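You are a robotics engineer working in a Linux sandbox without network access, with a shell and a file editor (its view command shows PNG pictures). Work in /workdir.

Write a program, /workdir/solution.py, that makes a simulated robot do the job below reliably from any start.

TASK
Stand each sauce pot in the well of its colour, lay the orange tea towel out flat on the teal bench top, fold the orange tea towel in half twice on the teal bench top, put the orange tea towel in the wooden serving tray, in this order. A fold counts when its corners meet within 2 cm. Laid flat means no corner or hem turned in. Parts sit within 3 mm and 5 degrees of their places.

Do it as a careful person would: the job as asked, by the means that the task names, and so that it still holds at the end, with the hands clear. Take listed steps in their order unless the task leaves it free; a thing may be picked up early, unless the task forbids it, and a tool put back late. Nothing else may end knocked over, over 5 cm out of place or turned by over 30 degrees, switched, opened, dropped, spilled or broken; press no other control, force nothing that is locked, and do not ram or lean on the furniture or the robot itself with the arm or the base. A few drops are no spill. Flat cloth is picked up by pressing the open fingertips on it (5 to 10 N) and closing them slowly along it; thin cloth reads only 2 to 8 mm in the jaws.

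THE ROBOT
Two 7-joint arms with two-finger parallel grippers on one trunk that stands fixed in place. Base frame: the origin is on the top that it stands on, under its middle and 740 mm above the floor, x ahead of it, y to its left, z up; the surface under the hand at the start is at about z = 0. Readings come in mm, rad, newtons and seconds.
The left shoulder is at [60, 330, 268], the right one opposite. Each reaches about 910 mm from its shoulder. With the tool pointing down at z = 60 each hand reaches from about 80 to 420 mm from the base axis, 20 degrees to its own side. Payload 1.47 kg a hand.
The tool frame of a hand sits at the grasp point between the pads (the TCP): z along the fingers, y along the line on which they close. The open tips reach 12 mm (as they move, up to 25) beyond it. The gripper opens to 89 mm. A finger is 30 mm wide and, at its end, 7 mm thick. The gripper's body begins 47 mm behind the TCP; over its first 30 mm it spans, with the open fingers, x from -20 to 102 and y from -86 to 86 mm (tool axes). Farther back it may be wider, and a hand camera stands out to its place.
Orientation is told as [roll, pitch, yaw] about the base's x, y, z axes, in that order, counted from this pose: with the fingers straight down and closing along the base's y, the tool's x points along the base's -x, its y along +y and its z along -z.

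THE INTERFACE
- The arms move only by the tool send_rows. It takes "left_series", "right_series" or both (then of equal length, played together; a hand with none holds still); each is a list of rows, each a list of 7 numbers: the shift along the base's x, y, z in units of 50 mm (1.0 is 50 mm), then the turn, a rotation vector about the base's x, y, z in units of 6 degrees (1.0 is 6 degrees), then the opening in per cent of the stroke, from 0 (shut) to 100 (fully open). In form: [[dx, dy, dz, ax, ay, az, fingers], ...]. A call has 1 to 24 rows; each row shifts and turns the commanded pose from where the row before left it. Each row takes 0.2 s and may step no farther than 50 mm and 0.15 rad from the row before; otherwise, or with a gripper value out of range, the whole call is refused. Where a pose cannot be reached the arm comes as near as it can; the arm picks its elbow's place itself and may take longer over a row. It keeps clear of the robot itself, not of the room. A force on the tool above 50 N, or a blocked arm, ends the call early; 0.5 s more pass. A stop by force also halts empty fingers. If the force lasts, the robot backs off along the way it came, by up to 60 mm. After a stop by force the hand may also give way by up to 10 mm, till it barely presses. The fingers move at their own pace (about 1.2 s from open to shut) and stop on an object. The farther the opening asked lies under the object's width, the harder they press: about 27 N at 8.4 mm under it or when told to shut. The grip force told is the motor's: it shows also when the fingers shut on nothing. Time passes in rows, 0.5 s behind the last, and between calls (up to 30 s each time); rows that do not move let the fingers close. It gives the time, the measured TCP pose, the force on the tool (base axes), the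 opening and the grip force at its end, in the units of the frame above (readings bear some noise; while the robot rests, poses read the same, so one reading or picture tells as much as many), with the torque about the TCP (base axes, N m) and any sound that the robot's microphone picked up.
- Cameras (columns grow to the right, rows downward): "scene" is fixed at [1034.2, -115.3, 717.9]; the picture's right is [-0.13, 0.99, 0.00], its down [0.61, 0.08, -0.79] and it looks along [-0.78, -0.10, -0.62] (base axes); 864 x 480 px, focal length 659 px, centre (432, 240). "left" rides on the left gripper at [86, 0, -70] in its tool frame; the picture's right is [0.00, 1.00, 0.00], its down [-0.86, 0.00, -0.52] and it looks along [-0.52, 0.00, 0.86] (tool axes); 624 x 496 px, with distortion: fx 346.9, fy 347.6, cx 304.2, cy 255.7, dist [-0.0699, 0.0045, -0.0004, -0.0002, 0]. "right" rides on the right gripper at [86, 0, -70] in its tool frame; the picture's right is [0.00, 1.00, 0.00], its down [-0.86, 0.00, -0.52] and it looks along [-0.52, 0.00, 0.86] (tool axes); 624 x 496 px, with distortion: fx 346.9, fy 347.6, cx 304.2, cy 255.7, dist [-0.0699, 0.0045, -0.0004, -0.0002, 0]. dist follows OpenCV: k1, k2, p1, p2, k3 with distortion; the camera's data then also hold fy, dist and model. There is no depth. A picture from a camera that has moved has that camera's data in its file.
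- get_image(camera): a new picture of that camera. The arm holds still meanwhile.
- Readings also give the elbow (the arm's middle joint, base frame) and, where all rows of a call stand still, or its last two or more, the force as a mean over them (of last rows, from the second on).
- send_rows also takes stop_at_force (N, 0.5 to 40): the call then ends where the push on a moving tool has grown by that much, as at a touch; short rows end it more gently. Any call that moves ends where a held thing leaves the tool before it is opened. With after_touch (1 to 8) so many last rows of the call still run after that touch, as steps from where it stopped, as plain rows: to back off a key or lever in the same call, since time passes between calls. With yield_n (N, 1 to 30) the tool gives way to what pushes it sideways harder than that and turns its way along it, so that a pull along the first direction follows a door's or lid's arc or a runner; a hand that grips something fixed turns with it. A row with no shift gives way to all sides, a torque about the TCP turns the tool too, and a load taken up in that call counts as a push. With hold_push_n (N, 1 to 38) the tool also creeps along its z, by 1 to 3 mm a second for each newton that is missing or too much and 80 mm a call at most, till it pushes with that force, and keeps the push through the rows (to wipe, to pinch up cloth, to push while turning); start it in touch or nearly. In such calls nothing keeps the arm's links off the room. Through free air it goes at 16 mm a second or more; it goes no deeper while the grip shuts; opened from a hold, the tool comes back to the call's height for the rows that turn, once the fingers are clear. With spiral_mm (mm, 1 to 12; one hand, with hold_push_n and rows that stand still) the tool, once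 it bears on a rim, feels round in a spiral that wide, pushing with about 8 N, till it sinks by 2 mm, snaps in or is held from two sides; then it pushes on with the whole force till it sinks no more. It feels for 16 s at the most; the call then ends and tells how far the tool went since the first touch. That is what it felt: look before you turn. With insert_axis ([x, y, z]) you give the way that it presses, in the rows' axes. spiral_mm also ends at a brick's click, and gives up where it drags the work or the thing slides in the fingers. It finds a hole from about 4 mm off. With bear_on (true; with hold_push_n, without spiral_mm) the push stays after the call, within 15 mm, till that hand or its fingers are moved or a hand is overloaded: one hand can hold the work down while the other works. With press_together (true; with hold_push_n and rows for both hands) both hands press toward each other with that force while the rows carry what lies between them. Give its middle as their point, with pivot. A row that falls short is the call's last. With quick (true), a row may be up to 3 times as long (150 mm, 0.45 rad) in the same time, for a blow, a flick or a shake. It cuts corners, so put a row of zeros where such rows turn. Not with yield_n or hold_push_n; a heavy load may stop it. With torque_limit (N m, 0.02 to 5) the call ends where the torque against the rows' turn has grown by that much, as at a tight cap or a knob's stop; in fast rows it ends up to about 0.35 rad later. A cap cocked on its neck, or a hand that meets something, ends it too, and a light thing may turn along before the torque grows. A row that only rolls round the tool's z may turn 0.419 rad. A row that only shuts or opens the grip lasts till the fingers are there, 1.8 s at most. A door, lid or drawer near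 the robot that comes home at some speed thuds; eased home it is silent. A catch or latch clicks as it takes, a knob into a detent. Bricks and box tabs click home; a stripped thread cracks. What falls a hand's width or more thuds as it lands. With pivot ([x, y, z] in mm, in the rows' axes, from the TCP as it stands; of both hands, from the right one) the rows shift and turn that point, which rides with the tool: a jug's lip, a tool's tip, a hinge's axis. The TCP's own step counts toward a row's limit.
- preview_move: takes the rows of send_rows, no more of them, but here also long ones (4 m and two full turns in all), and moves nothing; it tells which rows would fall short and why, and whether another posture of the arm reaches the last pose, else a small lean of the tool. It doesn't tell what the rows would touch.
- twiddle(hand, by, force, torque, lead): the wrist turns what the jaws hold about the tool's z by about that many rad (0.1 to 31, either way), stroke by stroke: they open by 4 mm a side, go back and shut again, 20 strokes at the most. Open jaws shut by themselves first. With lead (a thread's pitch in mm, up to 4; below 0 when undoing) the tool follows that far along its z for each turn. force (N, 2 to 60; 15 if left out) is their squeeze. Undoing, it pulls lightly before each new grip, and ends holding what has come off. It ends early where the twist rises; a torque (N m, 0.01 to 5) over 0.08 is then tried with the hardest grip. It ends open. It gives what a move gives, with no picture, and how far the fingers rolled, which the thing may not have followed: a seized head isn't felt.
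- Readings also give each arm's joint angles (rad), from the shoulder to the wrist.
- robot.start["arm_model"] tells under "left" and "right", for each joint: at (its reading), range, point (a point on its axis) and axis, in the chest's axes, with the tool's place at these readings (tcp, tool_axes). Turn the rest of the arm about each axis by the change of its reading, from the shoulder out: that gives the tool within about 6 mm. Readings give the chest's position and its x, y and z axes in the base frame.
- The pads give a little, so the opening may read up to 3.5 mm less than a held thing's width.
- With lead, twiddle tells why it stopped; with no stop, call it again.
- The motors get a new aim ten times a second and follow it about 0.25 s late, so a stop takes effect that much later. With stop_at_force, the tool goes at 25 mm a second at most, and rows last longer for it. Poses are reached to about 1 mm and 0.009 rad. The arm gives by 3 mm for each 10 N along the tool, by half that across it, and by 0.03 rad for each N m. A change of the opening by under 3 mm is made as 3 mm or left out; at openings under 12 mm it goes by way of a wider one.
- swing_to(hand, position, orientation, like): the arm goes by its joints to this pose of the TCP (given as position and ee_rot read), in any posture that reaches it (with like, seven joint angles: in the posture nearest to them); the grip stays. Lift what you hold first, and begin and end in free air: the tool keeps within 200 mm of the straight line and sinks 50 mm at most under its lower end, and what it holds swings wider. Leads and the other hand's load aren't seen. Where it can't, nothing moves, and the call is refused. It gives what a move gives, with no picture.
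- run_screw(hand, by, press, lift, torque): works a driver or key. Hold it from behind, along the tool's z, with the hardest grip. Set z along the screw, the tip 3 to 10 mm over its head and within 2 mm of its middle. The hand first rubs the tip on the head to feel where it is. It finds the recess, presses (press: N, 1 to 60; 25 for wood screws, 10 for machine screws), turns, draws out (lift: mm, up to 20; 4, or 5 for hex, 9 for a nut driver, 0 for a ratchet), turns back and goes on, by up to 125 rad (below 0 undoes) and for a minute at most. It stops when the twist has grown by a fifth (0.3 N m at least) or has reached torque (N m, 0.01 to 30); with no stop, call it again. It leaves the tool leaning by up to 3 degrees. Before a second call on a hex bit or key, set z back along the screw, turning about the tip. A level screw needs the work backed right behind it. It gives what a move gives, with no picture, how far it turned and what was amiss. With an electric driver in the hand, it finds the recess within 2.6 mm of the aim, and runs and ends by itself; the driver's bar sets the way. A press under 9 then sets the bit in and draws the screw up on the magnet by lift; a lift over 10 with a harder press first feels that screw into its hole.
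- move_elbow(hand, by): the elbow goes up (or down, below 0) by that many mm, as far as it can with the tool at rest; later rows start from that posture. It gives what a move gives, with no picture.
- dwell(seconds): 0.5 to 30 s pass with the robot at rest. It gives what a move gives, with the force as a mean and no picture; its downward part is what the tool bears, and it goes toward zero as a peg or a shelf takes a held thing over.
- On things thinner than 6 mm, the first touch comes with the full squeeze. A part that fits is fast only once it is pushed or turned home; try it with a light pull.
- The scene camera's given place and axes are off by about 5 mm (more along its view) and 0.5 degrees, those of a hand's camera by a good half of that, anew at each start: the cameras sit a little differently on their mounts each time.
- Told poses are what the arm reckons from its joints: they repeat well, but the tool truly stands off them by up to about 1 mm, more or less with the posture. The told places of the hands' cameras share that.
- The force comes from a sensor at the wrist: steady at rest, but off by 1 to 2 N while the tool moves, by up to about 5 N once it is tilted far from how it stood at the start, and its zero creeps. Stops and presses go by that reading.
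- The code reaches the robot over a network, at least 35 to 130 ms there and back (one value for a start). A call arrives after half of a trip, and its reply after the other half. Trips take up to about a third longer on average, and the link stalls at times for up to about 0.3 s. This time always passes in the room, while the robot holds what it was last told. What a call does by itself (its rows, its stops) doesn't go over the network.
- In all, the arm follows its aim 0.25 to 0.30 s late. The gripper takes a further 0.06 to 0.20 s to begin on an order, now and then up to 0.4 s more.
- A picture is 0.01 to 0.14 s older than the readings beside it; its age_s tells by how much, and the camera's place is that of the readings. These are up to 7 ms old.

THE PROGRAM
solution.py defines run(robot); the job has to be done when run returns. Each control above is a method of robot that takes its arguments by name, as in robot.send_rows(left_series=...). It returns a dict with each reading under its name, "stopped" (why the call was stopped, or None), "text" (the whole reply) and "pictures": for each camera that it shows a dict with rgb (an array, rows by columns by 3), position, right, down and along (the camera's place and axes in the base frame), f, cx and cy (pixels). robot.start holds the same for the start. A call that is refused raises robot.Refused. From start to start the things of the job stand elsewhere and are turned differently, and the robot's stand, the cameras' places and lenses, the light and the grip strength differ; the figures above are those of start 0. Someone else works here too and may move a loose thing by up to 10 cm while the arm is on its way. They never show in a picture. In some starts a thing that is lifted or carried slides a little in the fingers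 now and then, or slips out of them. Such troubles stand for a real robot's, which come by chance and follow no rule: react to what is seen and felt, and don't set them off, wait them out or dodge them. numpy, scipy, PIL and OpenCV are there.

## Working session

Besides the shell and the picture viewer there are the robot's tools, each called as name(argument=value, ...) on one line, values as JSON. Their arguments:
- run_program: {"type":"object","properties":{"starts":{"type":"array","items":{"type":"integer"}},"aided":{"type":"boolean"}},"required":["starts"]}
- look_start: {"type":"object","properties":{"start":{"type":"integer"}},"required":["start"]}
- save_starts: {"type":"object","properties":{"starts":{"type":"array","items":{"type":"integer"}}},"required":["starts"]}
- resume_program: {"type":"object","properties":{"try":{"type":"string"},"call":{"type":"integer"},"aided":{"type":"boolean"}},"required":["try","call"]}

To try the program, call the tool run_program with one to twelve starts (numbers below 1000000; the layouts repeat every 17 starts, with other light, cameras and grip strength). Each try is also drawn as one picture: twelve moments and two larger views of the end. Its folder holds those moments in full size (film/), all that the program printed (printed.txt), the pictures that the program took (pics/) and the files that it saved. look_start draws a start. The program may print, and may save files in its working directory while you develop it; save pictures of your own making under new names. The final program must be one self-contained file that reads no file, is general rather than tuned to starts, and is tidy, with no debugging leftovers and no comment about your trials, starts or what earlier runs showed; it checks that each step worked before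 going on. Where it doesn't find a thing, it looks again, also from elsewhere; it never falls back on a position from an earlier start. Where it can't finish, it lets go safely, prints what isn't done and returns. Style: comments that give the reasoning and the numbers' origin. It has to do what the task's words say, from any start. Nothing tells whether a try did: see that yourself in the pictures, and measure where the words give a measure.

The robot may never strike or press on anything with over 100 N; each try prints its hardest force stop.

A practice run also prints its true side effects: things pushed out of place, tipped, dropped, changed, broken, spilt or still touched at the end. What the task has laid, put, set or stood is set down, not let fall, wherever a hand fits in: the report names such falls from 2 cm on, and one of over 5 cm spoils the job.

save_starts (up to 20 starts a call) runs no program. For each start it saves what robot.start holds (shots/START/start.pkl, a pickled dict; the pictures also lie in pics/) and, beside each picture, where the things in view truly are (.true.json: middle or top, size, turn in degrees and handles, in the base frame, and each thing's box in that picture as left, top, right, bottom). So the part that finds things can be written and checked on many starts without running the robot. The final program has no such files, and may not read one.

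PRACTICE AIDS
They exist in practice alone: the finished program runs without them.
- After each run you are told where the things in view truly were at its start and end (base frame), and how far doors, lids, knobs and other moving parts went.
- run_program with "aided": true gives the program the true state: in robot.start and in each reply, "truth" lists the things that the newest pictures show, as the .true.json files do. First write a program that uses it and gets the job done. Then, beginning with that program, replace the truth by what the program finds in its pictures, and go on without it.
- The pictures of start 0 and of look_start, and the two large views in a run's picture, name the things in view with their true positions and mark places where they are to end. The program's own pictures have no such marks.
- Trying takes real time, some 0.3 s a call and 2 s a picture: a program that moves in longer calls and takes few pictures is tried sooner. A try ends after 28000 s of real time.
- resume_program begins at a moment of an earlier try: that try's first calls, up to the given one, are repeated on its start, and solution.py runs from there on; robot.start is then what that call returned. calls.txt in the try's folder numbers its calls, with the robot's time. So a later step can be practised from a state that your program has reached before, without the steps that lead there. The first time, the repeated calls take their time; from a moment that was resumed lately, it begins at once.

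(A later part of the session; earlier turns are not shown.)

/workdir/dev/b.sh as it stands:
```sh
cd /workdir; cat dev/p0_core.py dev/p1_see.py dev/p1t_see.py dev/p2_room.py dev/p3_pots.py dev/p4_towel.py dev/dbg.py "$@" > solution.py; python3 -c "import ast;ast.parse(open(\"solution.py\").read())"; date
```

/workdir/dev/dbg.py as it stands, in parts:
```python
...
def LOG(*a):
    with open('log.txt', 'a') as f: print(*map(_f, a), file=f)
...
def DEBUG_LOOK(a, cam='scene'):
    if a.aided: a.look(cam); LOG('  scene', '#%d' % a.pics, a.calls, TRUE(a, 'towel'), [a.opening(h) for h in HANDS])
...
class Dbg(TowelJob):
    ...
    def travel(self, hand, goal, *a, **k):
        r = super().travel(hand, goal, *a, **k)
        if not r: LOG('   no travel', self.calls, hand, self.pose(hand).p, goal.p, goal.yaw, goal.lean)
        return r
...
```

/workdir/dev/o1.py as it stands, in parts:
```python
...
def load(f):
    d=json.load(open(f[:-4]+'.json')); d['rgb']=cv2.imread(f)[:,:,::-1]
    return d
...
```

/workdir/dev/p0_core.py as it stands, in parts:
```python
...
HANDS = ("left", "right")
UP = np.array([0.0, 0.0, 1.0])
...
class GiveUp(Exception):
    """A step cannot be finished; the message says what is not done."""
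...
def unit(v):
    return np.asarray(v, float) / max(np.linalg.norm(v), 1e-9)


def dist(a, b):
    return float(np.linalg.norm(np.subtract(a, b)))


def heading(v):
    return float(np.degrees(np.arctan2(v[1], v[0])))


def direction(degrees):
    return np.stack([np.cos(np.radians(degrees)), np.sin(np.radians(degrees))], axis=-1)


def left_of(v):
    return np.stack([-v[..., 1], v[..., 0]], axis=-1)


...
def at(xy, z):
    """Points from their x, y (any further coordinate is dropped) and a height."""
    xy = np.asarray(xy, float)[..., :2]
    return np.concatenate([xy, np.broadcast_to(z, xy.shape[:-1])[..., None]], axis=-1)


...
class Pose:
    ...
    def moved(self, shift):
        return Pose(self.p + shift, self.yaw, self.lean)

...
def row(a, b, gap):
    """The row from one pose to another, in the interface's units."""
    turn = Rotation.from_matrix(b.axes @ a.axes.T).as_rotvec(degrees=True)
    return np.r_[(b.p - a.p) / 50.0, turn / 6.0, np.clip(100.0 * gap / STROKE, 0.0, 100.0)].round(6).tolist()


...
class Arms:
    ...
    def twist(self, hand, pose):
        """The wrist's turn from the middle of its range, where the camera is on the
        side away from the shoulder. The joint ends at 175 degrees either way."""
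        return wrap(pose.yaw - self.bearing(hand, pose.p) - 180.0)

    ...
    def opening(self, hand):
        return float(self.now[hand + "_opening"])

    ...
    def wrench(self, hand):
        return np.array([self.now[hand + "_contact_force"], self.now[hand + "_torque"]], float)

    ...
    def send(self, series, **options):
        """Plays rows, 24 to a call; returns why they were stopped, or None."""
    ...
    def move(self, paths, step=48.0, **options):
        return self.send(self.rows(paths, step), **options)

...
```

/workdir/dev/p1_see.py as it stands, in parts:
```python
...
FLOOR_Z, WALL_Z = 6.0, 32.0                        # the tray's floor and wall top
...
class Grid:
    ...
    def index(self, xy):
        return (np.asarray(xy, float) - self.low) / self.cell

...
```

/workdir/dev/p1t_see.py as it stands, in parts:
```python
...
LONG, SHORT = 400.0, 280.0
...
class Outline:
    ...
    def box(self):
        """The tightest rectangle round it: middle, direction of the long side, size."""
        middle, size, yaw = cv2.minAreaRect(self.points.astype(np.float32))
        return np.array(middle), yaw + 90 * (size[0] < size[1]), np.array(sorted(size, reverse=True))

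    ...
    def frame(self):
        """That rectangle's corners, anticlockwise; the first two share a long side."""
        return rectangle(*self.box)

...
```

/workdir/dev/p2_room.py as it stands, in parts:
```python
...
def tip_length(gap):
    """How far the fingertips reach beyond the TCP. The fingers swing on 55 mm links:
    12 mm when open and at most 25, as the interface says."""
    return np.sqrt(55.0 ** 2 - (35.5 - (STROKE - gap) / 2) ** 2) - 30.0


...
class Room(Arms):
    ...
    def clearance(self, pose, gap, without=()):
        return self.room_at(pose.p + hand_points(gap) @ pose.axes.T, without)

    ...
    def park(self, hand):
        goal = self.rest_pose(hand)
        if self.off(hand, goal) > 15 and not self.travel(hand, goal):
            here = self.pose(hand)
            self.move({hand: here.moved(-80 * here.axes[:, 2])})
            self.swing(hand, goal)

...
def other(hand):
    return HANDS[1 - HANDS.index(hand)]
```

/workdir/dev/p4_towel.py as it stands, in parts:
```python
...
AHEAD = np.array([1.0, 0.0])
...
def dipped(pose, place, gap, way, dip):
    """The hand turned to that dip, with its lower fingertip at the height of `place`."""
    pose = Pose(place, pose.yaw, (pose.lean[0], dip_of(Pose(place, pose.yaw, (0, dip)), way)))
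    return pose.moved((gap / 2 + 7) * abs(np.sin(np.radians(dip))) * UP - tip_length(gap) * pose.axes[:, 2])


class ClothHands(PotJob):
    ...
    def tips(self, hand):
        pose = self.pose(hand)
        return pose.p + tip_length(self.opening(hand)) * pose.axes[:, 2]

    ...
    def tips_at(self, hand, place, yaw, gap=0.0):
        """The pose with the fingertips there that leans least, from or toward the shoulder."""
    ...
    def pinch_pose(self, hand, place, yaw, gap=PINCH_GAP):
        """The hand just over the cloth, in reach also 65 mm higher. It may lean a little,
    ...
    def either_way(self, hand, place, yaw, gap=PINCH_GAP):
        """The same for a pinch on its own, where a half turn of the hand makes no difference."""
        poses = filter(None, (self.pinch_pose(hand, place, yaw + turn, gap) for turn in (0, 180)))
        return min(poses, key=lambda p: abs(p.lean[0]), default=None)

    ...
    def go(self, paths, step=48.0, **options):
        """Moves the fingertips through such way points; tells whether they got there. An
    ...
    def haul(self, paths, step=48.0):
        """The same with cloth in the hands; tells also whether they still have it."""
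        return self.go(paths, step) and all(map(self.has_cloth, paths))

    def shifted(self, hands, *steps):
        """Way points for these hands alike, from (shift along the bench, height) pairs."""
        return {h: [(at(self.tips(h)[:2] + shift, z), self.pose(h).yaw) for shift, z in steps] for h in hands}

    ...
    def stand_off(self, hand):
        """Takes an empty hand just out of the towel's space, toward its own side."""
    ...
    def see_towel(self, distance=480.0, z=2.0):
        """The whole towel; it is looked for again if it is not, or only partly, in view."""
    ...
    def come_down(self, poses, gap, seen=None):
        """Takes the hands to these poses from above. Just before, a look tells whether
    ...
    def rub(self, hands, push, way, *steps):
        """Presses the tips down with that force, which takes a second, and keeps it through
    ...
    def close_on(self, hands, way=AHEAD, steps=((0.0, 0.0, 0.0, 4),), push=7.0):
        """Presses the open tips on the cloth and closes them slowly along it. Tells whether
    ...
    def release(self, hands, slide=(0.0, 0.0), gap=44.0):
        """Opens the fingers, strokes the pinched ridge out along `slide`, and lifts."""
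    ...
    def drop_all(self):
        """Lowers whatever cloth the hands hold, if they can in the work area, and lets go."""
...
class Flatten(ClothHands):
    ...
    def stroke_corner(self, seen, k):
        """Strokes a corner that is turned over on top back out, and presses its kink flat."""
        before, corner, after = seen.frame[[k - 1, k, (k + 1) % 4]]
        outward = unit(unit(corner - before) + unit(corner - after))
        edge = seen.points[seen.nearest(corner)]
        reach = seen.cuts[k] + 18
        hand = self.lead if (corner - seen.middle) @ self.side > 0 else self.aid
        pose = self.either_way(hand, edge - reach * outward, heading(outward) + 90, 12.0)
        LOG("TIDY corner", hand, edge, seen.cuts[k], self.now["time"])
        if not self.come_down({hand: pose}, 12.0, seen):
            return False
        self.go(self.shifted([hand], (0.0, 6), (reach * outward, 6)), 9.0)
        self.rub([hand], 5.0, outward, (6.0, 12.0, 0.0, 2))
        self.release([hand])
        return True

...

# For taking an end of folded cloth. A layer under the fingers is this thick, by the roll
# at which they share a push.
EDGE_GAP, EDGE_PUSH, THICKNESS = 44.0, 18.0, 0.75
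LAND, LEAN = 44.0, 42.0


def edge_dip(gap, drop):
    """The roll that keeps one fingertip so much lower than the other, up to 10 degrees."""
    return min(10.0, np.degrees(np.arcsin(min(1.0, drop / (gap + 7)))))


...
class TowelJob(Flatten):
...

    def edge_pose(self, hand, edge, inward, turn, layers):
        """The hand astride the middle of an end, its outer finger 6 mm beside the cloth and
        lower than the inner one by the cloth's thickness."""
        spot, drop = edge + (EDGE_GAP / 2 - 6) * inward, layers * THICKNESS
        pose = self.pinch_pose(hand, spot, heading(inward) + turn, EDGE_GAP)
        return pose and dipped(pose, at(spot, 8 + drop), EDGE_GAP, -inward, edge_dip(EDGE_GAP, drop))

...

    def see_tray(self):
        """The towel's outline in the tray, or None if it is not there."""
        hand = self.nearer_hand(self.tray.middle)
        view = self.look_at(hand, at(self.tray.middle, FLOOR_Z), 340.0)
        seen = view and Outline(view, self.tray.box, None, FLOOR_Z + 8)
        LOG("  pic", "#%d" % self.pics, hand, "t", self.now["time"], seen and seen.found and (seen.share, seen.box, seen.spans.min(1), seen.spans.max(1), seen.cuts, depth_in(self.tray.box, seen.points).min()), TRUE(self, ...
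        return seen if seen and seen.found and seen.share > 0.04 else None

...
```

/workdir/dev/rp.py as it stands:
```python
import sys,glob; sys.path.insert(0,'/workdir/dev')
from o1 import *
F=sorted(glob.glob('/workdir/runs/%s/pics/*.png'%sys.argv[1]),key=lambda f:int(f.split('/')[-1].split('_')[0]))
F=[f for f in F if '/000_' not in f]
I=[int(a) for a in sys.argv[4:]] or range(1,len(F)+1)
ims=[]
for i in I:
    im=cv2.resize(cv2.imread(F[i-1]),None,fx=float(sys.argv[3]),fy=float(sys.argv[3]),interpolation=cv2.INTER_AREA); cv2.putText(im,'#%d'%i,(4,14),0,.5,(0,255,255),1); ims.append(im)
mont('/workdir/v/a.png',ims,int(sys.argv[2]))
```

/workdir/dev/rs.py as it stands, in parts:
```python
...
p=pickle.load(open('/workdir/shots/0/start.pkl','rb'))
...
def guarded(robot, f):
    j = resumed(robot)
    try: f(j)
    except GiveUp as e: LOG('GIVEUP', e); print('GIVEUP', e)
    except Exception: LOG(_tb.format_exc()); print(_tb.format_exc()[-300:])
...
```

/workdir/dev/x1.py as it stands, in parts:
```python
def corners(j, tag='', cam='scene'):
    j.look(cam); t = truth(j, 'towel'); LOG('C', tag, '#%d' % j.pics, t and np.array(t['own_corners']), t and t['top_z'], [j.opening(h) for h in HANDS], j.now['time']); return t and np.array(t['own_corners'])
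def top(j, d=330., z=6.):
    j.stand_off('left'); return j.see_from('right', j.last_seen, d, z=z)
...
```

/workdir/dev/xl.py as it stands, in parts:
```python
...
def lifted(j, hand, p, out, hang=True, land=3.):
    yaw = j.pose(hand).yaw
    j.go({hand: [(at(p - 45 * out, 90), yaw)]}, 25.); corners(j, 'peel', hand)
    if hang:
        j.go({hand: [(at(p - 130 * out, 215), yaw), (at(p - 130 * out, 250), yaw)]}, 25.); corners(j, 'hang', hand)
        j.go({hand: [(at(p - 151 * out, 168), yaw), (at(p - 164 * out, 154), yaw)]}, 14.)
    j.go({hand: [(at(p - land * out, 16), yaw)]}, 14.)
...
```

```bash
cd /workdir; python3 - <<'E'
import re
s=open('dev/p4_towel.py').read()
a=s.index('# For taking an end of folded cloth.'); b=s.index('def edge_dip')
s=s[:a]+'''# For taking an end of folded cloth. A layer under the fingers is this thick, by the roll
# at which they share a push; the outer finger comes down so far beside the cloth.
EDGE_PUSH, THICKNESS, BESIDE = 18.0, 0.75, 5.0
OPEN_END_GAP, CREASE_GAP = 54.0, 34.0
LAND = 12.0


'''+s[b:]
a=s.index('    def edge_pose('); b=s.index('    def see_tray(')
s=s[:a]+'''    def edge_pose(self, hand, edge, inward, turn, gap, layers):
        """The hand astride the middle of an end, its outer finger beside the cloth and
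        lower than the inner one by the cloth's thickness."""
        spot, drop = edge + (gap / 2 - BESIDE) * inward, layers * THICKNESS
        pose = self.pinch_pose(hand, spot, heading(inward) + turn, gap)
        return pose and dipped(pose, at(spot, 8 + drop), gap, -inward, edge_dip(gap, drop))

    def pinch_edge(self, hand, pose, inward, wide, layers, seen):
        """The hand slides as it closes, so that the inner finger pins all layers while the
        outer one sweeps them up. The lowest layer slips away unless both fingers press hard,
        and they share the push only within half a millimetre of roll. So the hand closes in
        steps, and each time the torque tells how to roll for a little more on the inner one."""
        if not self.come_down({hand: pose}, wide, seen):
            return False
        here, gap, drop = self.pose(hand), wide, layers * THICKNESS
        self.send({hand: [row(here, here, gap)] * 2})
        free = self.wrench(hand)

        def stance():
            return dipped(here, at((wide - gap) / 2 * inward, 0), gap, -inward, edge_dip(gap, drop))

        last = stance()
        stopped = self.send({hand: [row(last, last, gap)] * 7}, hold_push_n=EDGE_PUSH)
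        trace = []
        for attempt in range(16):
            force, torque = self.wrench(hand) - free
            moment = 1000 * torque[:2] @ left_of(inward) + tip_length(gap) * force[:2] @ inward
            excess = np.clip(moment / max(force[2], 3.0) / (gap / 2 + 3.5), -1.3, 1.3) + 0.15
            trace.append('%.0f/%.2f:%.2f(%.0f)' % (self.opening(hand), drop, excess, force[2]))
            if stopped or gap < 16:
                break
            drop = max(0.0, drop - 0.35 * excess)
            gap -= 5.0 * (gap < wide or abs(excess) < 0.4 or attempt > 6)
            self.gap[hand], rows, last = gap, [row(last, stance(), gap)], stance()
            stopped = self.send({hand: rows + [row(last, last, gap)] * 3}, hold_push_n=EDGE_PUSH)
        LOG("  balance", " ".join(trace))
        return self.close_on([hand], -inward, [(-gap / 2, 0.0, edge_dip(gap, drop), 3)], push=EDGE_PUSH)

    def fold_across(self, seen, way=None):
        """Takes the lead's end of the strip over to the other end, on a flat arc."""
        way = -direction(seen.box[1]) * np.sign(direction(seen.box[1]) @ self.side) * (way or 1)
        edge, far, held = seen.end(-way), seen.end(way), OPEN_END_GAP - BESIDE
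        start, end = edge + held * way, far - (held + LAND) * way
        radius = dist(start, end) / 2
        arc = [at(start + radius * (1 - x) * way, 10 + 0.75 * radius * z) for x, z in direction(np.arange(20.0, 181.0, 20.0))]
        plans = []
        for hand, turn in itertools.product(HANDS, (90, -90)):
            take = self.edge_pose(hand, edge, way, turn, OPEN_END_GAP, 2)
            poses = [take and self.tips_at(hand, p, take.yaw) for p in arc + [at(far, 10)]]
            if all(p and self.clearance(p, 30.0) > 12 for p in poses):
                cost = np.mean([np.linalg.norm(p.lean) + abs(self.twist(hand, p)) / 20 for p in poses]) + np.linalg.norm(take.lean)
                plans.append((cost, hand, take, poses[:-1]))
        if not plans:
            raise GiveUp("no hand reaches both ends of the towel to fold it")
        _, hand, take, poses = min(plans, key=lambda p: p[0])
        LOG("FOLD", hand, edge, far, take.yaw, self.now["time"])
        self.stand_off(other(hand))
        if self.pinch_edge(hand, take, way, OPEN_END_GAP, 2, seen) and not self.move({hand: poses}, 25.0):
            DEBUG_LOOK(self, hand)
            self.last_seen = far - LONG / 4 * way
            self.roll_out(hand, way, held + LAND, 9.0)

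    def roll_out(self, hand, way, run, z):
        """Lets go of an end that stands up in the fingers. They open, and the rear one pushes it
        over, just clear of the cloth under it, and presses it flat."""
        here, gap = self.pose(hand), 44.0
        place, self.gap[hand] = self.tips(hand)[:2], gap
        poses = [dipped(here, at(place + (gap / 2 + s) * way, z), gap, way, -12.0) for s in (-2.0, run - 8)]
        self.move({hand: poses[0]}, 4.0)
        DEBUG_LOOK(self, hand)
        self.move({hand: poses[1]}, 10.0)
        DEBUG_LOOK(self, hand)
        self.rub([hand], 6.0, way)
        self.release([hand])

    def put_in_tray(self, seen):
        """Held by the middle of its last crease, the folded towel hangs with its layers
        together. It is laid along the tray, which is 30 mm longer than it. Tells whether
        it was lifted."""
        middle, yaw, size = seen.box
        inward = direction(yaw) * np.sign(direction(yaw) @ self.folded_toward)
        edge, held = seen.end(-inward), CREASE_GAP - BESIDE
        hang = size[0] - held + 8
        up = [at(edge + run * inward, z) for run, z in ((75, 90), (185, hang + 25), (185, 270))]
        plans = []
        for hand, sign, turn in itertools.product(HANDS, (-1, 1), (90, -90)):
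            way = sign * direction(self.tray.yaw)
            take, yaw = self.edge_pose(hand, edge, inward, turn, CREASE_GAP, 4), heading(-way) + turn
            end = self.tray.middle + (size[0] / 2 - held - 8) * way
            down = [at(end - run * way, FLOOR_Z + z) for run, z in ((165, 265), (165, hang + 15), (0, 10))]
            poses = [take and self.tips_at(hand, p, y) for path, y in ((up, take and take.yaw), (down, yaw)) for p in path]
            if all(poses) and self.clearance(poses[-1].moved(25 * UP), CREASE_GAP) > 0:
                leans = [np.linalg.norm(p.lean) for p in [take] + poses]
                swing = abs(self.twist(hand, poses[3]) - self.twist(hand, take))
                plans.append((2 * (leans[0] + leans[-1]) + np.mean(leans) + 8 * (sign > 0) + swing / 20, hand, take, yaw, down))
        if not plans:
            raise GiveUp("no hand reaches both the towel and the tray")
        _, hand, take, yaw, down = min(plans, key=lambda p: p[0])
        LOG("TRAY", hand, edge, take.yaw, yaw, down[-1], _, self.now["time"])
        self.park(other(hand))
        if not self.pinch_edge(hand, take, inward, CREASE_GAP, 4, seen):
            return False
        if self.haul({hand: [(p, take.yaw) for p in up]}, 25.0):
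            DEBUG_LOOK(self)
            self.load[hand] = np.array(list(itertools.product((-75, 75), (0,), (60, 130, 215))), float)
            over = self.travel(hand, self.tips_at(hand, down[0], yaw), 30.0)
            self.load[hand] = np.zeros((0, 3))
            DEBUG_LOOK(self)
            if over and self.haul({hand: [(p, yaw) for p in down[1:]]}, 14.0):
                DEBUG_LOOK(self, hand)
                self.release([hand])
        return True

'''+s[b:]
s=s.replace('''self.go(self.shifted([hand], (0.0, 6), (reach * outward, 6)), 9.0)''','''self.go(self.shifted([hand], (0.0, seen.z + 4), (reach * outward, seen.z + 4)), 9.0)''')
open('dev/p4_towel.py','w').write(s)
E
cat dev/xm.py > dev/x1.py; cat >> dev/x1.py <<'F'
def pat(j, seen, k, hand, start=40., stop=12.):
    before, corner, after = seen.frame[[k - 1, k, (k + 1) % 4]]
    outward = unit(unit(corner - before) + unit(corner - after))
    pose = j.either_way(hand, corner - start * outward, heading(outward) + 90, 12.0)
    j.come_down({hand: pose.moved(4 * UP)}, 12.)
    j.go(j.shifted([hand], (0.0, 11), ((start - stop) * outward, 10)), 9.0)
    j.rub([hand], 6.0, outward); corners(j, 'pat', hand)
    j.release([hand])
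def exp(j):
    j.last_seen = j.middle
    j.fold_across(j.see_towel(460., 5.), SIGN)
    seen = top(j, 300., 8.)
    way = -j.side * SIGN
    k = int(np.argmax(seen.frame @ (way + AHEAD)))
    pat(j, seen, k, 'right', 55., 20.)
    seen = top(j, 300., 8.)
SIGN = 1
def run(robot): guarded(robot, exp)
F
python3 dev/rs.py dev/x1.py 033_start35:510
```

```text
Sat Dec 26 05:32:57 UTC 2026
033_start35 ['320', '510.1', 's', 'get_image']
```

resume_program(try="033_start35", call=320, aided=true)

```text
start 35: the program ran to its end; ended at 563 s after 40 calls; force stops 0; side effects: none; picture: runs/047_start35/film.png
truly, at the start (base frame, mm): wooden serving tray middle [299.0, 352.0, 16.0], turned -164.0 degrees; chilli sauce pot middle [142.0, -191.0, 30.0], turned -109.0 degrees; garlic sauce pot middle [49.0, 97.0, 30.0], turned -7.0 degrees; mint sauce pot middle [134.0, 53.0, 30.0], turned 180.0 degrees; mango sauce pot middle [367.0, 42.0, 30.0], turned 150.0 degrees; orange tea towel middle [406.0, -228.0, 25.0], its own corners [[474.0, -292.0, 16.0], [384.0, -271.0, 1.0], [428.0, -193.0, 27.0], [475.0, -288.0, 44.0]], 19% lying open; teal bench top top [200.0, 100.0, 0.0], turned 90.0 degrees; serving tray top [290.0, 381.0, 6.0], turned -164.0 degrees
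truly, at the end (base frame, mm): wooden serving tray middle [299.0, 351.0, 16.0], turned -164.0 degrees; chilli sauce pot middle [403.0, 251.0, 36.0], turned 38.0 degrees; garlic sauce pot middle [358.0, 238.0, 36.0], turned -22.0 degrees; mint sauce pot middle [311.0, 224.0, 36.0], turned -129.0 degrees; mango sauce pot middle [264.0, 211.0, 36.0], turned -161.0 degrees; orange tea towel middle [356.0, -151.0, 5.0], its own corners [[411.0, -53.0, 1.0], [419.0, -67.0, 15.0], [415.0, -49.0, 5.0], [416.0, -59.0, 2.0]], 26% lying open; teal bench top top [200.0, 100.0, 0.0], turned 90.0 degrees; serving tray top [290.0, 381.0, 6.0], turned -164.0 degrees
```

```bash
cd /workdir; cat runs/047_start35/log.txt | cut -c1-260; python3 dev/rp.py 047_start35 3 0.7 3 4 5 6 7 8
```

```text
area 1 [365,-248] 19.6 0.109
  pic #1 right t 510 (0.503 ([353,-247] 90.2 [402,150]) [396,141] [402,143] [1.73,4.04,1.13,3.48] 1) {15 [[414,-46,1],[415,-441,1],[419,-447,2],[418,-56,1]] 0.5}
FOLD right [354,-447] [352,-48] 180 510
  balance 56/1.50:0.26(18) 52/1.41:0.43(18) 46/1.26:0.18(17) 41/1.20:0.24(19) 36/1.11:0.31(19) 30/1.00:-0.16(13) 25/1.06:0.30(19) 20/0.96:0.35(19) 16/0.84:-0.46(18)
  pinch ((right [359,-400,2] 180 10)) 536
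   OFF 17 right [353,-398,31] [359,-401,41] 180 [-0.92,-2.29]
  scene #3 19 {39 [[410,-54,1],[408,-124,21],[411,-123,29],[413,-63,1]] 0.26} (39.7 4.3)
  scene #4 21 {28 [[410,-54,1],[411,-76,24],[414,-52,15],[415,-59,1]] 0.26} (39.7 44.3)
  scene #5 23 {26 [[410,-54,1],[416,-69,17],[414,-50,8],[415,-59,1]] 0.26} (39.7 44.3)
  pic #6 right t 552 (0.253 ([352,-152] 91.9 [204,146]) [198,140] [204,143] [5.4,3.9,6.2,2.7] 1) {26 [[411,-53,1],[416,-69,17],[415,-50,6],[416,-59,2]] 0.26}
C pat #7 [[411,-53,1],[420,-66,6],[415,-50,2],[416,-59,1]] 26 (39.7 12.4) 559
  pic #8 right t 562 (0.252 ([352,-151] 91.4 [204,146]) [199,139] [204,144] [6.2,4.6,5.5,0.5] 1) {26 [[411,-53,1],[419,-67,15],[415,-49,5],[416,-59,2]] 0.26}
```

View /workdir/v/a.png

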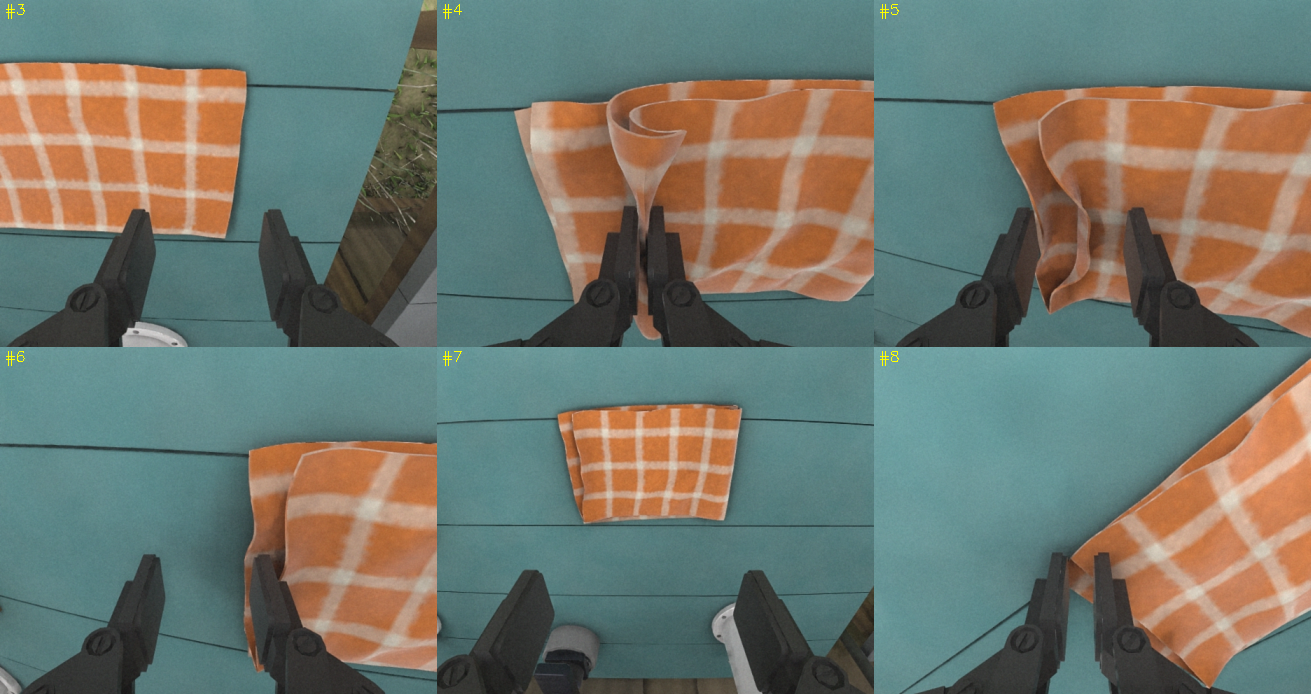

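```bash
cd /workdir; sed -i 's/            self.last_seen = far - LONG \/ 4 \* way/            self.last_seen, self.folded_toward = far - LONG \/ 4 * way, way/' dev/p4_towel.py
cat dev/xm.py > dev/x1.py; cat >> dev/x1.py <<'F'
def exp(j):
    j.last_seen = j.middle
    j.fold_across(j.see_towel(460., 5.), -1)
    j.put_in_tray(j.see_towel(330., 8.)); j.drop_all(); j.see_tray()
def run(robot): guarded(robot, exp)
F
python3 dev/rs.py dev/x1.py 033_start35:510
```

```text
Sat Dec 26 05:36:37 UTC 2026
033_start35 ['320', '510.1', 's', 'get_image']
```

resume_program(try="033_start35", call=320, aided=true)

```text
start 35: the program ran to its end; ended at 611 s after 65 calls; force stops 0; side effects: none; picture: runs/048_start35/film.png
truly, at the start (base frame, mm): wooden serving tray middle [299.0, 352.0, 16.0], turned -164.0 degrees; chilli sauce pot middle [142.0, -191.0, 30.0], turned -109.0 degrees; garlic sauce pot middle [49.0, 97.0, 30.0], turned -7.0 degrees; mint sauce pot middle [134.0, 53.0, 30.0], turned 180.0 degrees; mango sauce pot middle [367.0, 42.0, 30.0], turned 150.0 degrees; orange tea towel middle [406.0, -228.0, 25.0], its own corners [[474.0, -292.0, 16.0], [384.0, -271.0, 1.0], [428.0, -193.0, 27.0], [475.0, -288.0, 44.0]], 19% lying open; teal bench top top [200.0, 100.0, 0.0], turned 90.0 degrees; serving tray top [290.0, 381.0, 6.0], turned -164.0 degrees
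truly, at the end (base frame, mm): wooden serving tray middle [299.0, 351.0, 16.0], turned -164.0 degrees; chilli sauce pot middle [403.0, 251.0, 36.0], turned 38.0 degrees; garlic sauce pot middle [358.0, 238.0, 36.0], turned -22.0 degrees; mint sauce pot middle [311.0, 224.0, 36.0], turned -129.0 degrees; mango sauce pot middle [264.0, 211.0, 36.0], turned -161.0 degrees; orange tea towel middle [280.0, 377.0, 16.0], its own corners [[353.0, 284.0, 20.0], [310.0, 327.0, 7.0], [335.0, 307.0, 7.0], [343.0, 303.0, 18.0]], 24% lying open; teal bench top top [200.0, 100.0, 0.0], turned 90.0 degrees; serving tray top [290.0, 381.0, 6.0], turned -164.0 degrees
```

```bash
cd /workdir; cat runs/048_start35/log.txt | cut -c1-260; python3 dev/rp.py 048_start35 4 0.55 4 5 6 7 9 10 11 12
```

```text
area 1 [365,-248] 19.6 0.109
  pic #1 right t 510 (0.503 ([353,-247] 90.2 [402,150]) [396,141] [402,143] [1.48,3.47,1.26,3.44] 1) {15 [[414,-46,1],[415,-441,1],[419,-447,2],[418,-56,1]] 0.5}
FOLD right [352,-48] [354,-447] -180 510
  balance 56/1.50:-0.50(19) 56/1.67:-0.41(18) 56/1.82:-0.39(18) 52/1.96:-0.14(17) 46/2.01:0.03(18) 40/1.99:0.35(18) 36/1.87:-0.42(15) 30/2.02:0.12(15) 24/1.97:0.24(18) 20/1.89:-0.02(17) 16/1.89:0.05(18)
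  pinch ((right [357,-91,1] 181 8.1)) 540
   OFF 19 right [353,-96,31] [357,-89,40] 181 [-0.8,5.5]
  scene #3 21 {38 [[399,-357,8],[411,-430,1],[413,-435,2],[404,-365,14]] 0.26} (39.7 6.8)
  scene #4 23 {24 [[408,-423,24],[412,-430,1],[414,-436,3],[410,-424,24]] 0.26} (39.7 44)
  scene #5 25 {23 [[408,-440,20],[412,-432,1],[415,-438,3],[412,-430,22]] 0.26} (39.7 44)
  pic #6 right t 554 (0.253 ([351,-341] 87.7 [205,150]) [203,137] [203,149] [9.1,6.1,1.4,3.5] 1) {23 [[408,-442,20],[412,-432,1],[415,-438,3],[413,-430,22]] 0.26}
TRAY left [356,-239] -182 -163 [271,450,16] 35.9 554
  balance 36/3.00:0.89(18) 36/2.69:0.80(18) 36/2.41:0.69(18) 36/2.17:0.50(17) 36/1.99:0.57(18) 36/1.79:0.49(17) 36/1.62:0.49(18) 36/1.45:0.50(17) 32/1.27:0.41(18) 26/1.13:0.60(18) 20/0.92:0.25(18) 17/0.83:-0.85(19)
  pinch ((left [359,-273,3] 178 9.7)) 587
   OFF 51 left [357,-270,30] [359,-272,42] 178 [-0.52,2.29]
  scene #8 53 {285 [[450,-434,115],[400,-394,90],[413,-401,90],[439,-435,105]] 0.08} (5.1 88.8)
  scene #9 57 {302 [[345,278,84],[313,304,83],[323,294,75],[329,279,79]] 0.08} (4.9 88.8)
  scene #10 60 {43 [[354,285,23],[310,327,7],[335,307,8],[343,305,20]] 0.23} (5.1 88.8)
  pic #11 left t 611 (0.19 ([276,378] 96.2 [187,150]) [139,64] [186,147] [45.9,8.4,1.9,2.1] 1.64) {45 [[353,284,20],[310,327,7],[335,307,7],[343,303,18]] 0.24}
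```

View /workdir/v/a.png

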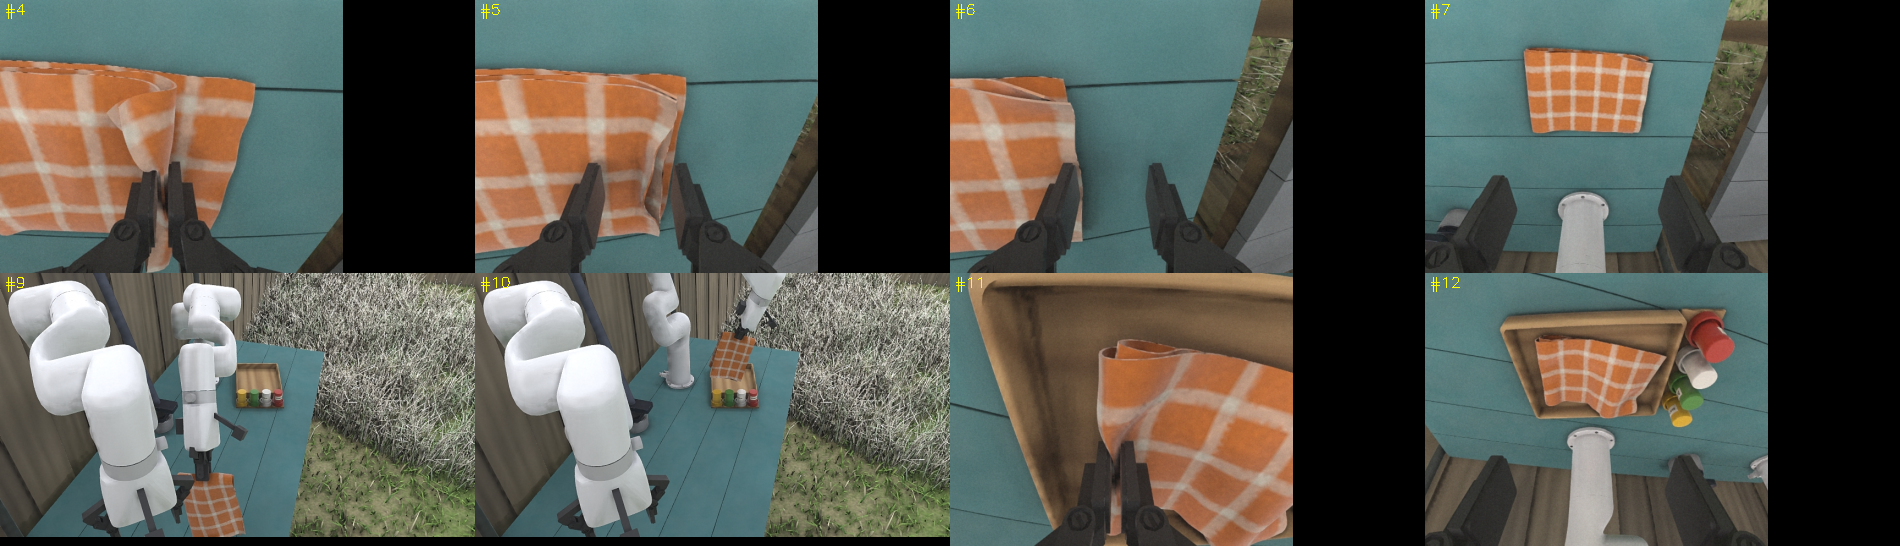

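```bash
cd /workdir; ls shots | tr '\n' ' '; cat dev/lay.py | head -40; sed -n '/^class Tray/,/^def /p' dev/p1_see.py | head -60; grep -n "^[A-Z_, ]* = " dev/p1_see.py
```

```text
0 1 10 11 12 13 14 15 16 2 3 4 5 6 7 8 9 import json,glob,numpy as np,cv2,runpy
G=runpy.run_path('/workdir/solution.py')
tiles=[]
for k in range(17):
    T={}
    for f in glob.glob(f'shots/{k}/pics/000_*.true.json'):
        for x in json.load(open(f))['things']: T[x['name']]=x
    im=np.full((260,420,3),255,np.uint8); s=0.22
    P=lambda p:(np.c_[np.atleast_2d(p)[:,1]+950,np.atleast_2d(p)[:,0]+300]*s).astype(np.int32)
    b=T.get('teal bench top')
    if b: cv2.fillPoly(im,[P(G['rectangle'](np.array(b['top'][:2]),0,np.array([690,1290])))],(170,170,120))
    t=G['Tray'](T['serving tray']['top'][:2],T['serving tray']['yaw']+90)
    cv2.fillPoly(im,[P(t.footprint)],(90,130,170))
    for w in t.wells: cv2.circle(im,tuple(P(w)[0].tolist()),4,(0,0,0),1)
    for n,x in T.items():
        if 'pot' in n: cv2.circle(im,tuple(P(np.array(x['centre']))[0].tolist()),4,(0,0,255),-1)
    cv2.fillPoly(im,[cv2.convexHull(P(np.array(T['orange tea towel']['corners'])))],(50,120,230))
    for p,r in (((60,330),63),((60,-330),63),((0,0),50)): cv2.circle(im,tuple(P(np.array(p))[0].tolist()),int(r*s),(80,80,80),-1)
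    for y in (330,-330): cv2.circle(im,tuple(P(np.array((60,y)))[0].tolist()),int(700*s),(0,160,0),1)
    cv2.putText(im,f"{k} {b and b['top'][:2]}",(4,16),0,.5,(0,0,0),1)
    tiles.append(im[:215])
tiles+=[tiles[0]*0+255]*3
cv2.imwrite('v/lay.png',np.vstack([np.hstack(tiles[i:i+4]) for i in range(0,20,4)]))
class Tray:
    """The middle of the tray's box and the direction from there to the row of wells."""

    def __init__(self, middle, yaw):
        self.middle, self.yaw = np.array(middle, float), float(yaw)

    @cached_property
    def wells(self):
        along = WELL_PITCH * (np.arange(4)[:, None] - 1.5) * direction(self.yaw - 90)
        return self.middle + ROW_OFFSET * direction(self.yaw) + along

    @cached_property
    def box(self):
        return rectangle(self.middle, self.yaw, BOX[::-1])

    @cached_property
    def footprint(self):
        middle = self.middle + (SHELF_END - BOX[1] / 2) / 2 * direction(self.yaw)
        return rectangle(middle, self.yaw, np.array([SHELF_END + BOX[1] / 2, BOX[0]]))

    def pattern(self, xy):
        """Weights for the points: wood on the box but not around it, colour on the wells."""
        local = (xy - self.middle) @ direction([self.yaw, self.yaw + 90]).T
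        beyond = (np.abs(local) - BOX[::-1] / 2 + 2).max(axis=-1)
        wells = np.linalg.norm(xy[..., None, :] - self.wells, axis=-1).min(axis=-1) < RIM_RADIUS + 2
        inside = (beyond < 0) & (beyond > -22)
        around = (beyond > 0) & (beyond < 22) & (local[..., 0] < BOX[1] / 2)
        return inside / inside.sum() - around / around.sum(), wells / wells.sum()


def find_tray(views, bench):
6:POT_RADIUS, POT_HEIGHT = 17.3, 60.0
7:COLOURS = ("red", "white", "green", "yellow")
8:RIM_RADIUS, RIM_Z, WELL_PITCH = 21.0, 24.0, 48.0   # middle of the 4 mm wide rim
9:FLOOR_Z, WALL_Z = 6.0, 32.0                        # the tray's floor and wall top
10:BOX = np.array([194.0, 240.0])                     # the tray without the wells' shelf
11:ROW_OFFSET, SHELF_END = 156.0, 182.0               # wells and shelf, from the box's middle
```

```bash
cd /workdir; cat dev/mock.py
```

```text
"""Crude kinematic stand-in for the robot: only for catching programming errors."""
import sys, pickle, json, numpy as np, cv2, runpy, os
from scipy.spatial.transform import Rotation as Rot
G = runpy.run_path('/workdir/solution.py'); View=G['View']; at=G['at']; direction=G['direction']; rectangle=G['rectangle']
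R0=np.diag([-1.,1,-1])
COL={'red':(195,85,77),'white':(238,238,228),'green':(108,160,95),'yellow':(220,183,80)}
SAID=set()
def once(*a):
    if (a[0],a[1]//15) not in SAID: SAID.add((a[0],a[1]//15)); print(*a)
class Cloth:
    def __init__(s,c,k):
        s.n=(16,11); U=np.stack(np.meshgrid(np.linspace(-199,199,16),np.linspace(-134,134,11),indexing='ij'),-1).reshape(-1,2); s.U=U
        a=k*1.1; W=U@direction([a*57,a*57+90]); s.X=at(c+np.c_[50*np.sin(W[:,0]/70)+.1*W[:,1],90*np.sin(W[:,1]/90)+.1*W[:,0]],1.)
        if os.environ.get('FLAT'): s.X=at(np.array([355,-340.])+U[:,::-1]*(1.04,1),1.)
        s.D=np.linalg.norm(U[:,None]-U,axis=2); s.I,s.J=np.nonzero(np.triu(s.D<40,1)); s.L=s.D[s.I,s.J]; s.pin={}
    def step(s,tips):
        if not s.pin and s.X[:,2].max()<3: return
        X=s.X; N=len(X)
        for _ in range(8):
            X[:,2]=np.maximum(X[:,2]-12,1)
            for it in range(8):
                d=X[s.J]-X[s.I]; l=np.linalg.norm(d,axis=1)+1e-6; e=(l-s.L)/l; air=(X[s.I,2]>3)|(X[s.J,2]>3); c=(np.where(e>0,e,np.maximum(e,-1)*.5*air))[:,None]*d*.22
                w=np.where(X[:,2]>3,1,.5)
                for k in range(3): X[:,k]+=w*(np.bincount(s.I,c[:,k],N)-np.bincount(s.J,c[:,k],N))
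                for h,(i,o) in s.pin.items():
                    d=X-tips[h]; l=np.linalg.norm(d,axis=1)+1e-6; X[:]=tips[h]+d*np.minimum(1,s.D[i]/l)[:,None]
                for h,(i,o) in s.pin.items(): X[i]=tips[h]
                X[:,2]=np.maximum(X[:,2],1)
    def taut(s,tips):
        return len(s.pin)==2 and np.linalg.norm(tips['left']-tips['right'])>s.D[s.pin['left'][0],s.pin['right'][0]]
class Robot:
    class Refused(Exception): pass
    def __init__(s,k):
        s.start=pickle.load(open(f'/workdir/shots/{k}/start.pkl','rb')); s.t=0; s.calls=0
        T={x['name']:x for x in json.load(open(f'/workdir/shots/{k}/pics/000_scene.true.json'))['things']}
        s.p={h:np.array(s.start[h+'_position']) for h in('left','right')}; s.R={h:R0.copy() for h in s.p}; s.g={h:89. for h in s.p}
        s.pots={c:at(T[n+' sauce pot']['centre'],0) for c,n in zip(COL,('chilli','garlic','mint','mango'))}
        s.tray=G['Tray'](T['serving tray']['top'][:2],T['serving tray']['yaw']+90); s.held={}
        s.bench=rectangle(np.array(T.get('teal bench top',{'top':[180,50]})['top'][:2]),0,np.array([690,1290]))
        s.ch={h:G['Chain'](s.start['arm_model'][h],np.array(s.start['chest position'])) for h in s.p}; s.q={h:np.array(s.start[h+'_joint angles']) for h in s.p}; s.rear=0; s.swings=0
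        s.cloth=Cloth(np.array(T['orange tea towel']['centre'][:2]),k)
    def reply(s,stopped=None):
        r={'stopped':stopped,'text':'every row is in reach','time':s.t,'pictures':{},'truth':[{'name':'towel','own_corners':s.cloth.X[[0,10,165,175]].round().tolist()}]}; s.calls+=1
        for h in s.p:
            y=330 if h=='left' else -330
            tw=G['wrap'](G['Pose'].of(s.p[h],s.R[h]).yaw-G['heading'](s.p[h][:2]-[60,y])-180)
            r.update({h+'_position':s.p[h].round(1).tolist(),h+'_ee_rot':Rot.from_matrix(s.R[h]@R0).as_euler('xyz').tolist(),h+'_opening':s.g[h],h+'_contact_force':[0,0,0],h+'_mean force':[0,0,0],h+'_gripper_force':0,h+'_elbow':s.ch[h].state(s.q[h])[0][3].tolist(),h+'_joint angles':s.q[h].tolist()})
        return r
    def send_rows(s,left_series=None,right_series=None,**k):
        json.dumps([left_series,right_series,k])
        if left_series and right_series: assert len(left_series)==len(right_series)
        for n in range(len(left_series or right_series)):
            for h,rows in (('left',left_series),('right',right_series)):
                if rows is None: continue
                assert 1<=len(rows)<=24
                r=rows[n]
                q=3 if k.get('quick') else 1
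                assert np.linalg.norm(r[:3])<=q and np.radians(6*np.linalg.norm(r[3:6]))<=.15*q and 0<=r[6]<=100,r
                s.p[h]=s.p[h]+50*np.array(r[:3]); s.R[h]=Rot.from_rotvec(6*np.array(r[3:6]),degrees=True).as_matrix()@s.R[h]
                s.q[h]=s.ch[h].solve(s.q[h],s.p[h],s.R[h])[0]; P,A,t,_=s.ch[h].state(s.q[h]); s.rear=min(s.rear,G['elbow_rear'](P[3,0],A[3,0]))
                if np.linalg.norm(t-s.p[h])>8: once('ik',s.calls,h,s.p[h].round(),t.round())
                if (s.q[h]<s.ch[h].range[:,0]).any() or (s.q[h]>s.ch[h].range[:,1]).any(): once('limit',s.calls,h,np.degrees(s.q[h]).round())
                g=r[6]*.89
                if g>36: s.held.pop(h,None)
                elif h not in s.held:
                    for c,p in s.pots.items():
                        if np.linalg.norm(p+[0,0,56]-s.p[h])<15: s.held[h]=(c,s.R[h].T@(p-s.p[h]))
                tip=s.p[h]+25*s.R[h][:,2]
                if g>10: s.cloth.pin.pop(h,None)
                elif g<1 and s.g[h]>5 and h not in s.held:
                    d=np.linalg.norm(s.cloth.X-tip,axis=1)
                    if d.min()<28: s.cloth.pin[h]=(d.argmin(),0)
                s.g[h]=33. if h in s.held else max(g,(6. if os.environ.get('FLAT') else 3.)*(h in s.cloth.pin))
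                if h in s.held: s.pots[s.held[h][0]]=s.p[h]+s.R[h]@s.held[h][1]
            tips={h:s.p[h]+25*s.R[h][:,2] for h in s.p}; s.cloth.step(tips)
            if k.get('stop_at_force')==3 and s.cloth.taut(tips): return s.reply('as was asked')
            if np.linalg.norm(s.p['left']-s.p['right'])<170: once('hands close',s.calls,s.p)
        s.t+=.2*len(left_series or right_series)+.6
        return s.reply()
    def preview_move(s,left_series=None,right_series=None,**k):
        if len(left_series or right_series)>24: print('long preview'); raise s.Refused()
        return s.reply()
    def dwell(s,seconds): return s.reply()
    def swing_to(s,hand,position,orientation,like=None):
        s.p[hand]=np.array(position); s.R[hand]=Rot.from_euler('xyz',orientation).as_matrix()@R0; q=np.array(like)
        for _ in range(6): q=s.ch[hand].solve(q,s.p[hand],s.R[hand])[0]
        s.q[hand]=q; s.t+=1.5; s.swings+=1; return s.reply()
    def get_image(s,camera):
        p=dict(s.start['pictures'][camera])
        if camera!='scene':
            R=s.R[camera]; p.update(position=s.p[camera]+R@[86,0,-70],right=R@[0,1,0],down=R@[-.8556,0,-.5176],along=R@[-.5176,0,.8556])
        v=View(p); im=np.zeros_like(p['rgb']); im[:]=(110,120,60)
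        def poly(P,c,dense=False):
            if dense: P=np.concatenate([np.linspace(a,b,40) for a,b in zip(P,np.roll(P,-1,0))])
            u=v.project(P); u=u[u[:,0]>-9000]
            if len(u)>2: cv2.fillPoly(im,[cv2.convexHull((u*16).astype(np.int32))],c,cv2.LINE_AA,4)
        poly(at(s.bench,0),(88,130,130),True); poly(at(s.tray.footprint,5),(120,97,68),True)
        poly(at(rectangle(s.tray.middle,s.tray.yaw,np.array([240,194])),16),(163,131,93),True); C=direction(np.arange(0,360,10.))
        X=s.cloth.X.reshape(16,11,3)
        for i in range(15):
            for j in range(10): poly(X[i:i+2,j:j+2].reshape(4,3),(190,118,70))
        for c,w in zip(COL,s.tray.wells): poly(at(w+23*C,24),COL[c]); poly(at(w+19*C,24),(120,97,68))
        for c,q in sorted(s.pots.items(),key=lambda i:-np.linalg.norm(i[1]-v.origin)): poly(np.r_[at(q[:2]+17.3*C,max(q[2],24*(q[2]>3))),at(q[:2]+17.3*C,q[2]+60)],COL[c])
        p['rgb']=im; cv2.imwrite('%03d.jpg'%s.calls,im[:,:,::-1]); r=s.reply(); r['pictures']={camera:p}; return r
os.makedirs('/tmp/mock'+os.environ.get('M','')+'',exist_ok=True); os.chdir('/tmp/mock'+os.environ.get('M','')+'')
for k in sys.argv[1:]:
    os.system('rm -f /tmp/mock'+os.environ.get('M','')+'/*')
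    r=Robot(int(k)); G['run'](r); print(k,'t=%.0f'%r.t,r.calls,'swings',r.swings,'rear %.0f'%r.rear,os.popen('grep -cE "^(plan|relay)" log.txt; grep -E "GIVEUP|FENCE|no travel|no hover|UNREACH|no pinch|Error" log.txt|head -6; tail -1 log.txt').read().replace('\n','; '),[round(float(np.linalg.norm(r.pots[c][:2]-w)),1) for c,w in zip(COL,r.tray.wells)])
```

```bash
cd /workdir; python3 dev/lay.py; python3 - <<'E'
import json,glob
for k in range(17):
    T={}
    for f in glob.glob(f'/workdir/shots/{k}/pics/000_*.true.json'):
        for x in json.load(open(f))['things']: T[x['name']]=x
    print(k,[round(v) for v in T['serving tray']['top'][:2]],round((T['serving tray']['yaw']+90+180)%360-180),end='; ')
E
grep -h "^area" runs/033*/log.txt runs/031*/log.txt
```

```text
0 [332, 28] -123; 1 [290, 381] -74; 2 [311, 189] -41; 3 [293, 377] -83; 4 [313, -1] 61; 5 [298, 389] -94; 6 [302, 175] -117; 7 [356, 45] 166; 8 [251, 249] 72; 9 [305, 395] -43; 10 [260, 199] -11; 11 [286, 497] 176; 12 [347, 192] 89; 13 [167, 107] -91; 14 [316, 59] 116; 15 [296, 288] 108; 16 [276, 222] -93; area 1 [362,-9] 23.5 0
area 1 [358,-351] 11.5 0
area 1 [365,-248] 19.6 0.109
area 1 [358,-351] 11.5 0
area 1 [328,-239] 66.7 37.2
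area 1 [365,-370] 10.7 1.66
area 1 [373,-208] 23.1 2.58
area 1 [313,-330] 22 1.96
area 1 [365,-370] 10.9 1.86
area 1 [365,-377] 65.6 56.6
area 1 [365,-244] 19.7 0.225
area 1 [365,-348] 12.7 1.23
area 1 [365,-377] 12.8 3.78
area 1 [328,-235] 63.1 32.6
area 1 [354,-352] 11.5 0
area 1 [365,-366] 10.7 1.66
area 1 [362,-28] 24 0
area 1 [317,-256] 33.1 2.58
area 1 [317,-334] 21.3 2.82
area 1 [365,-370] 10.2 1.23
```

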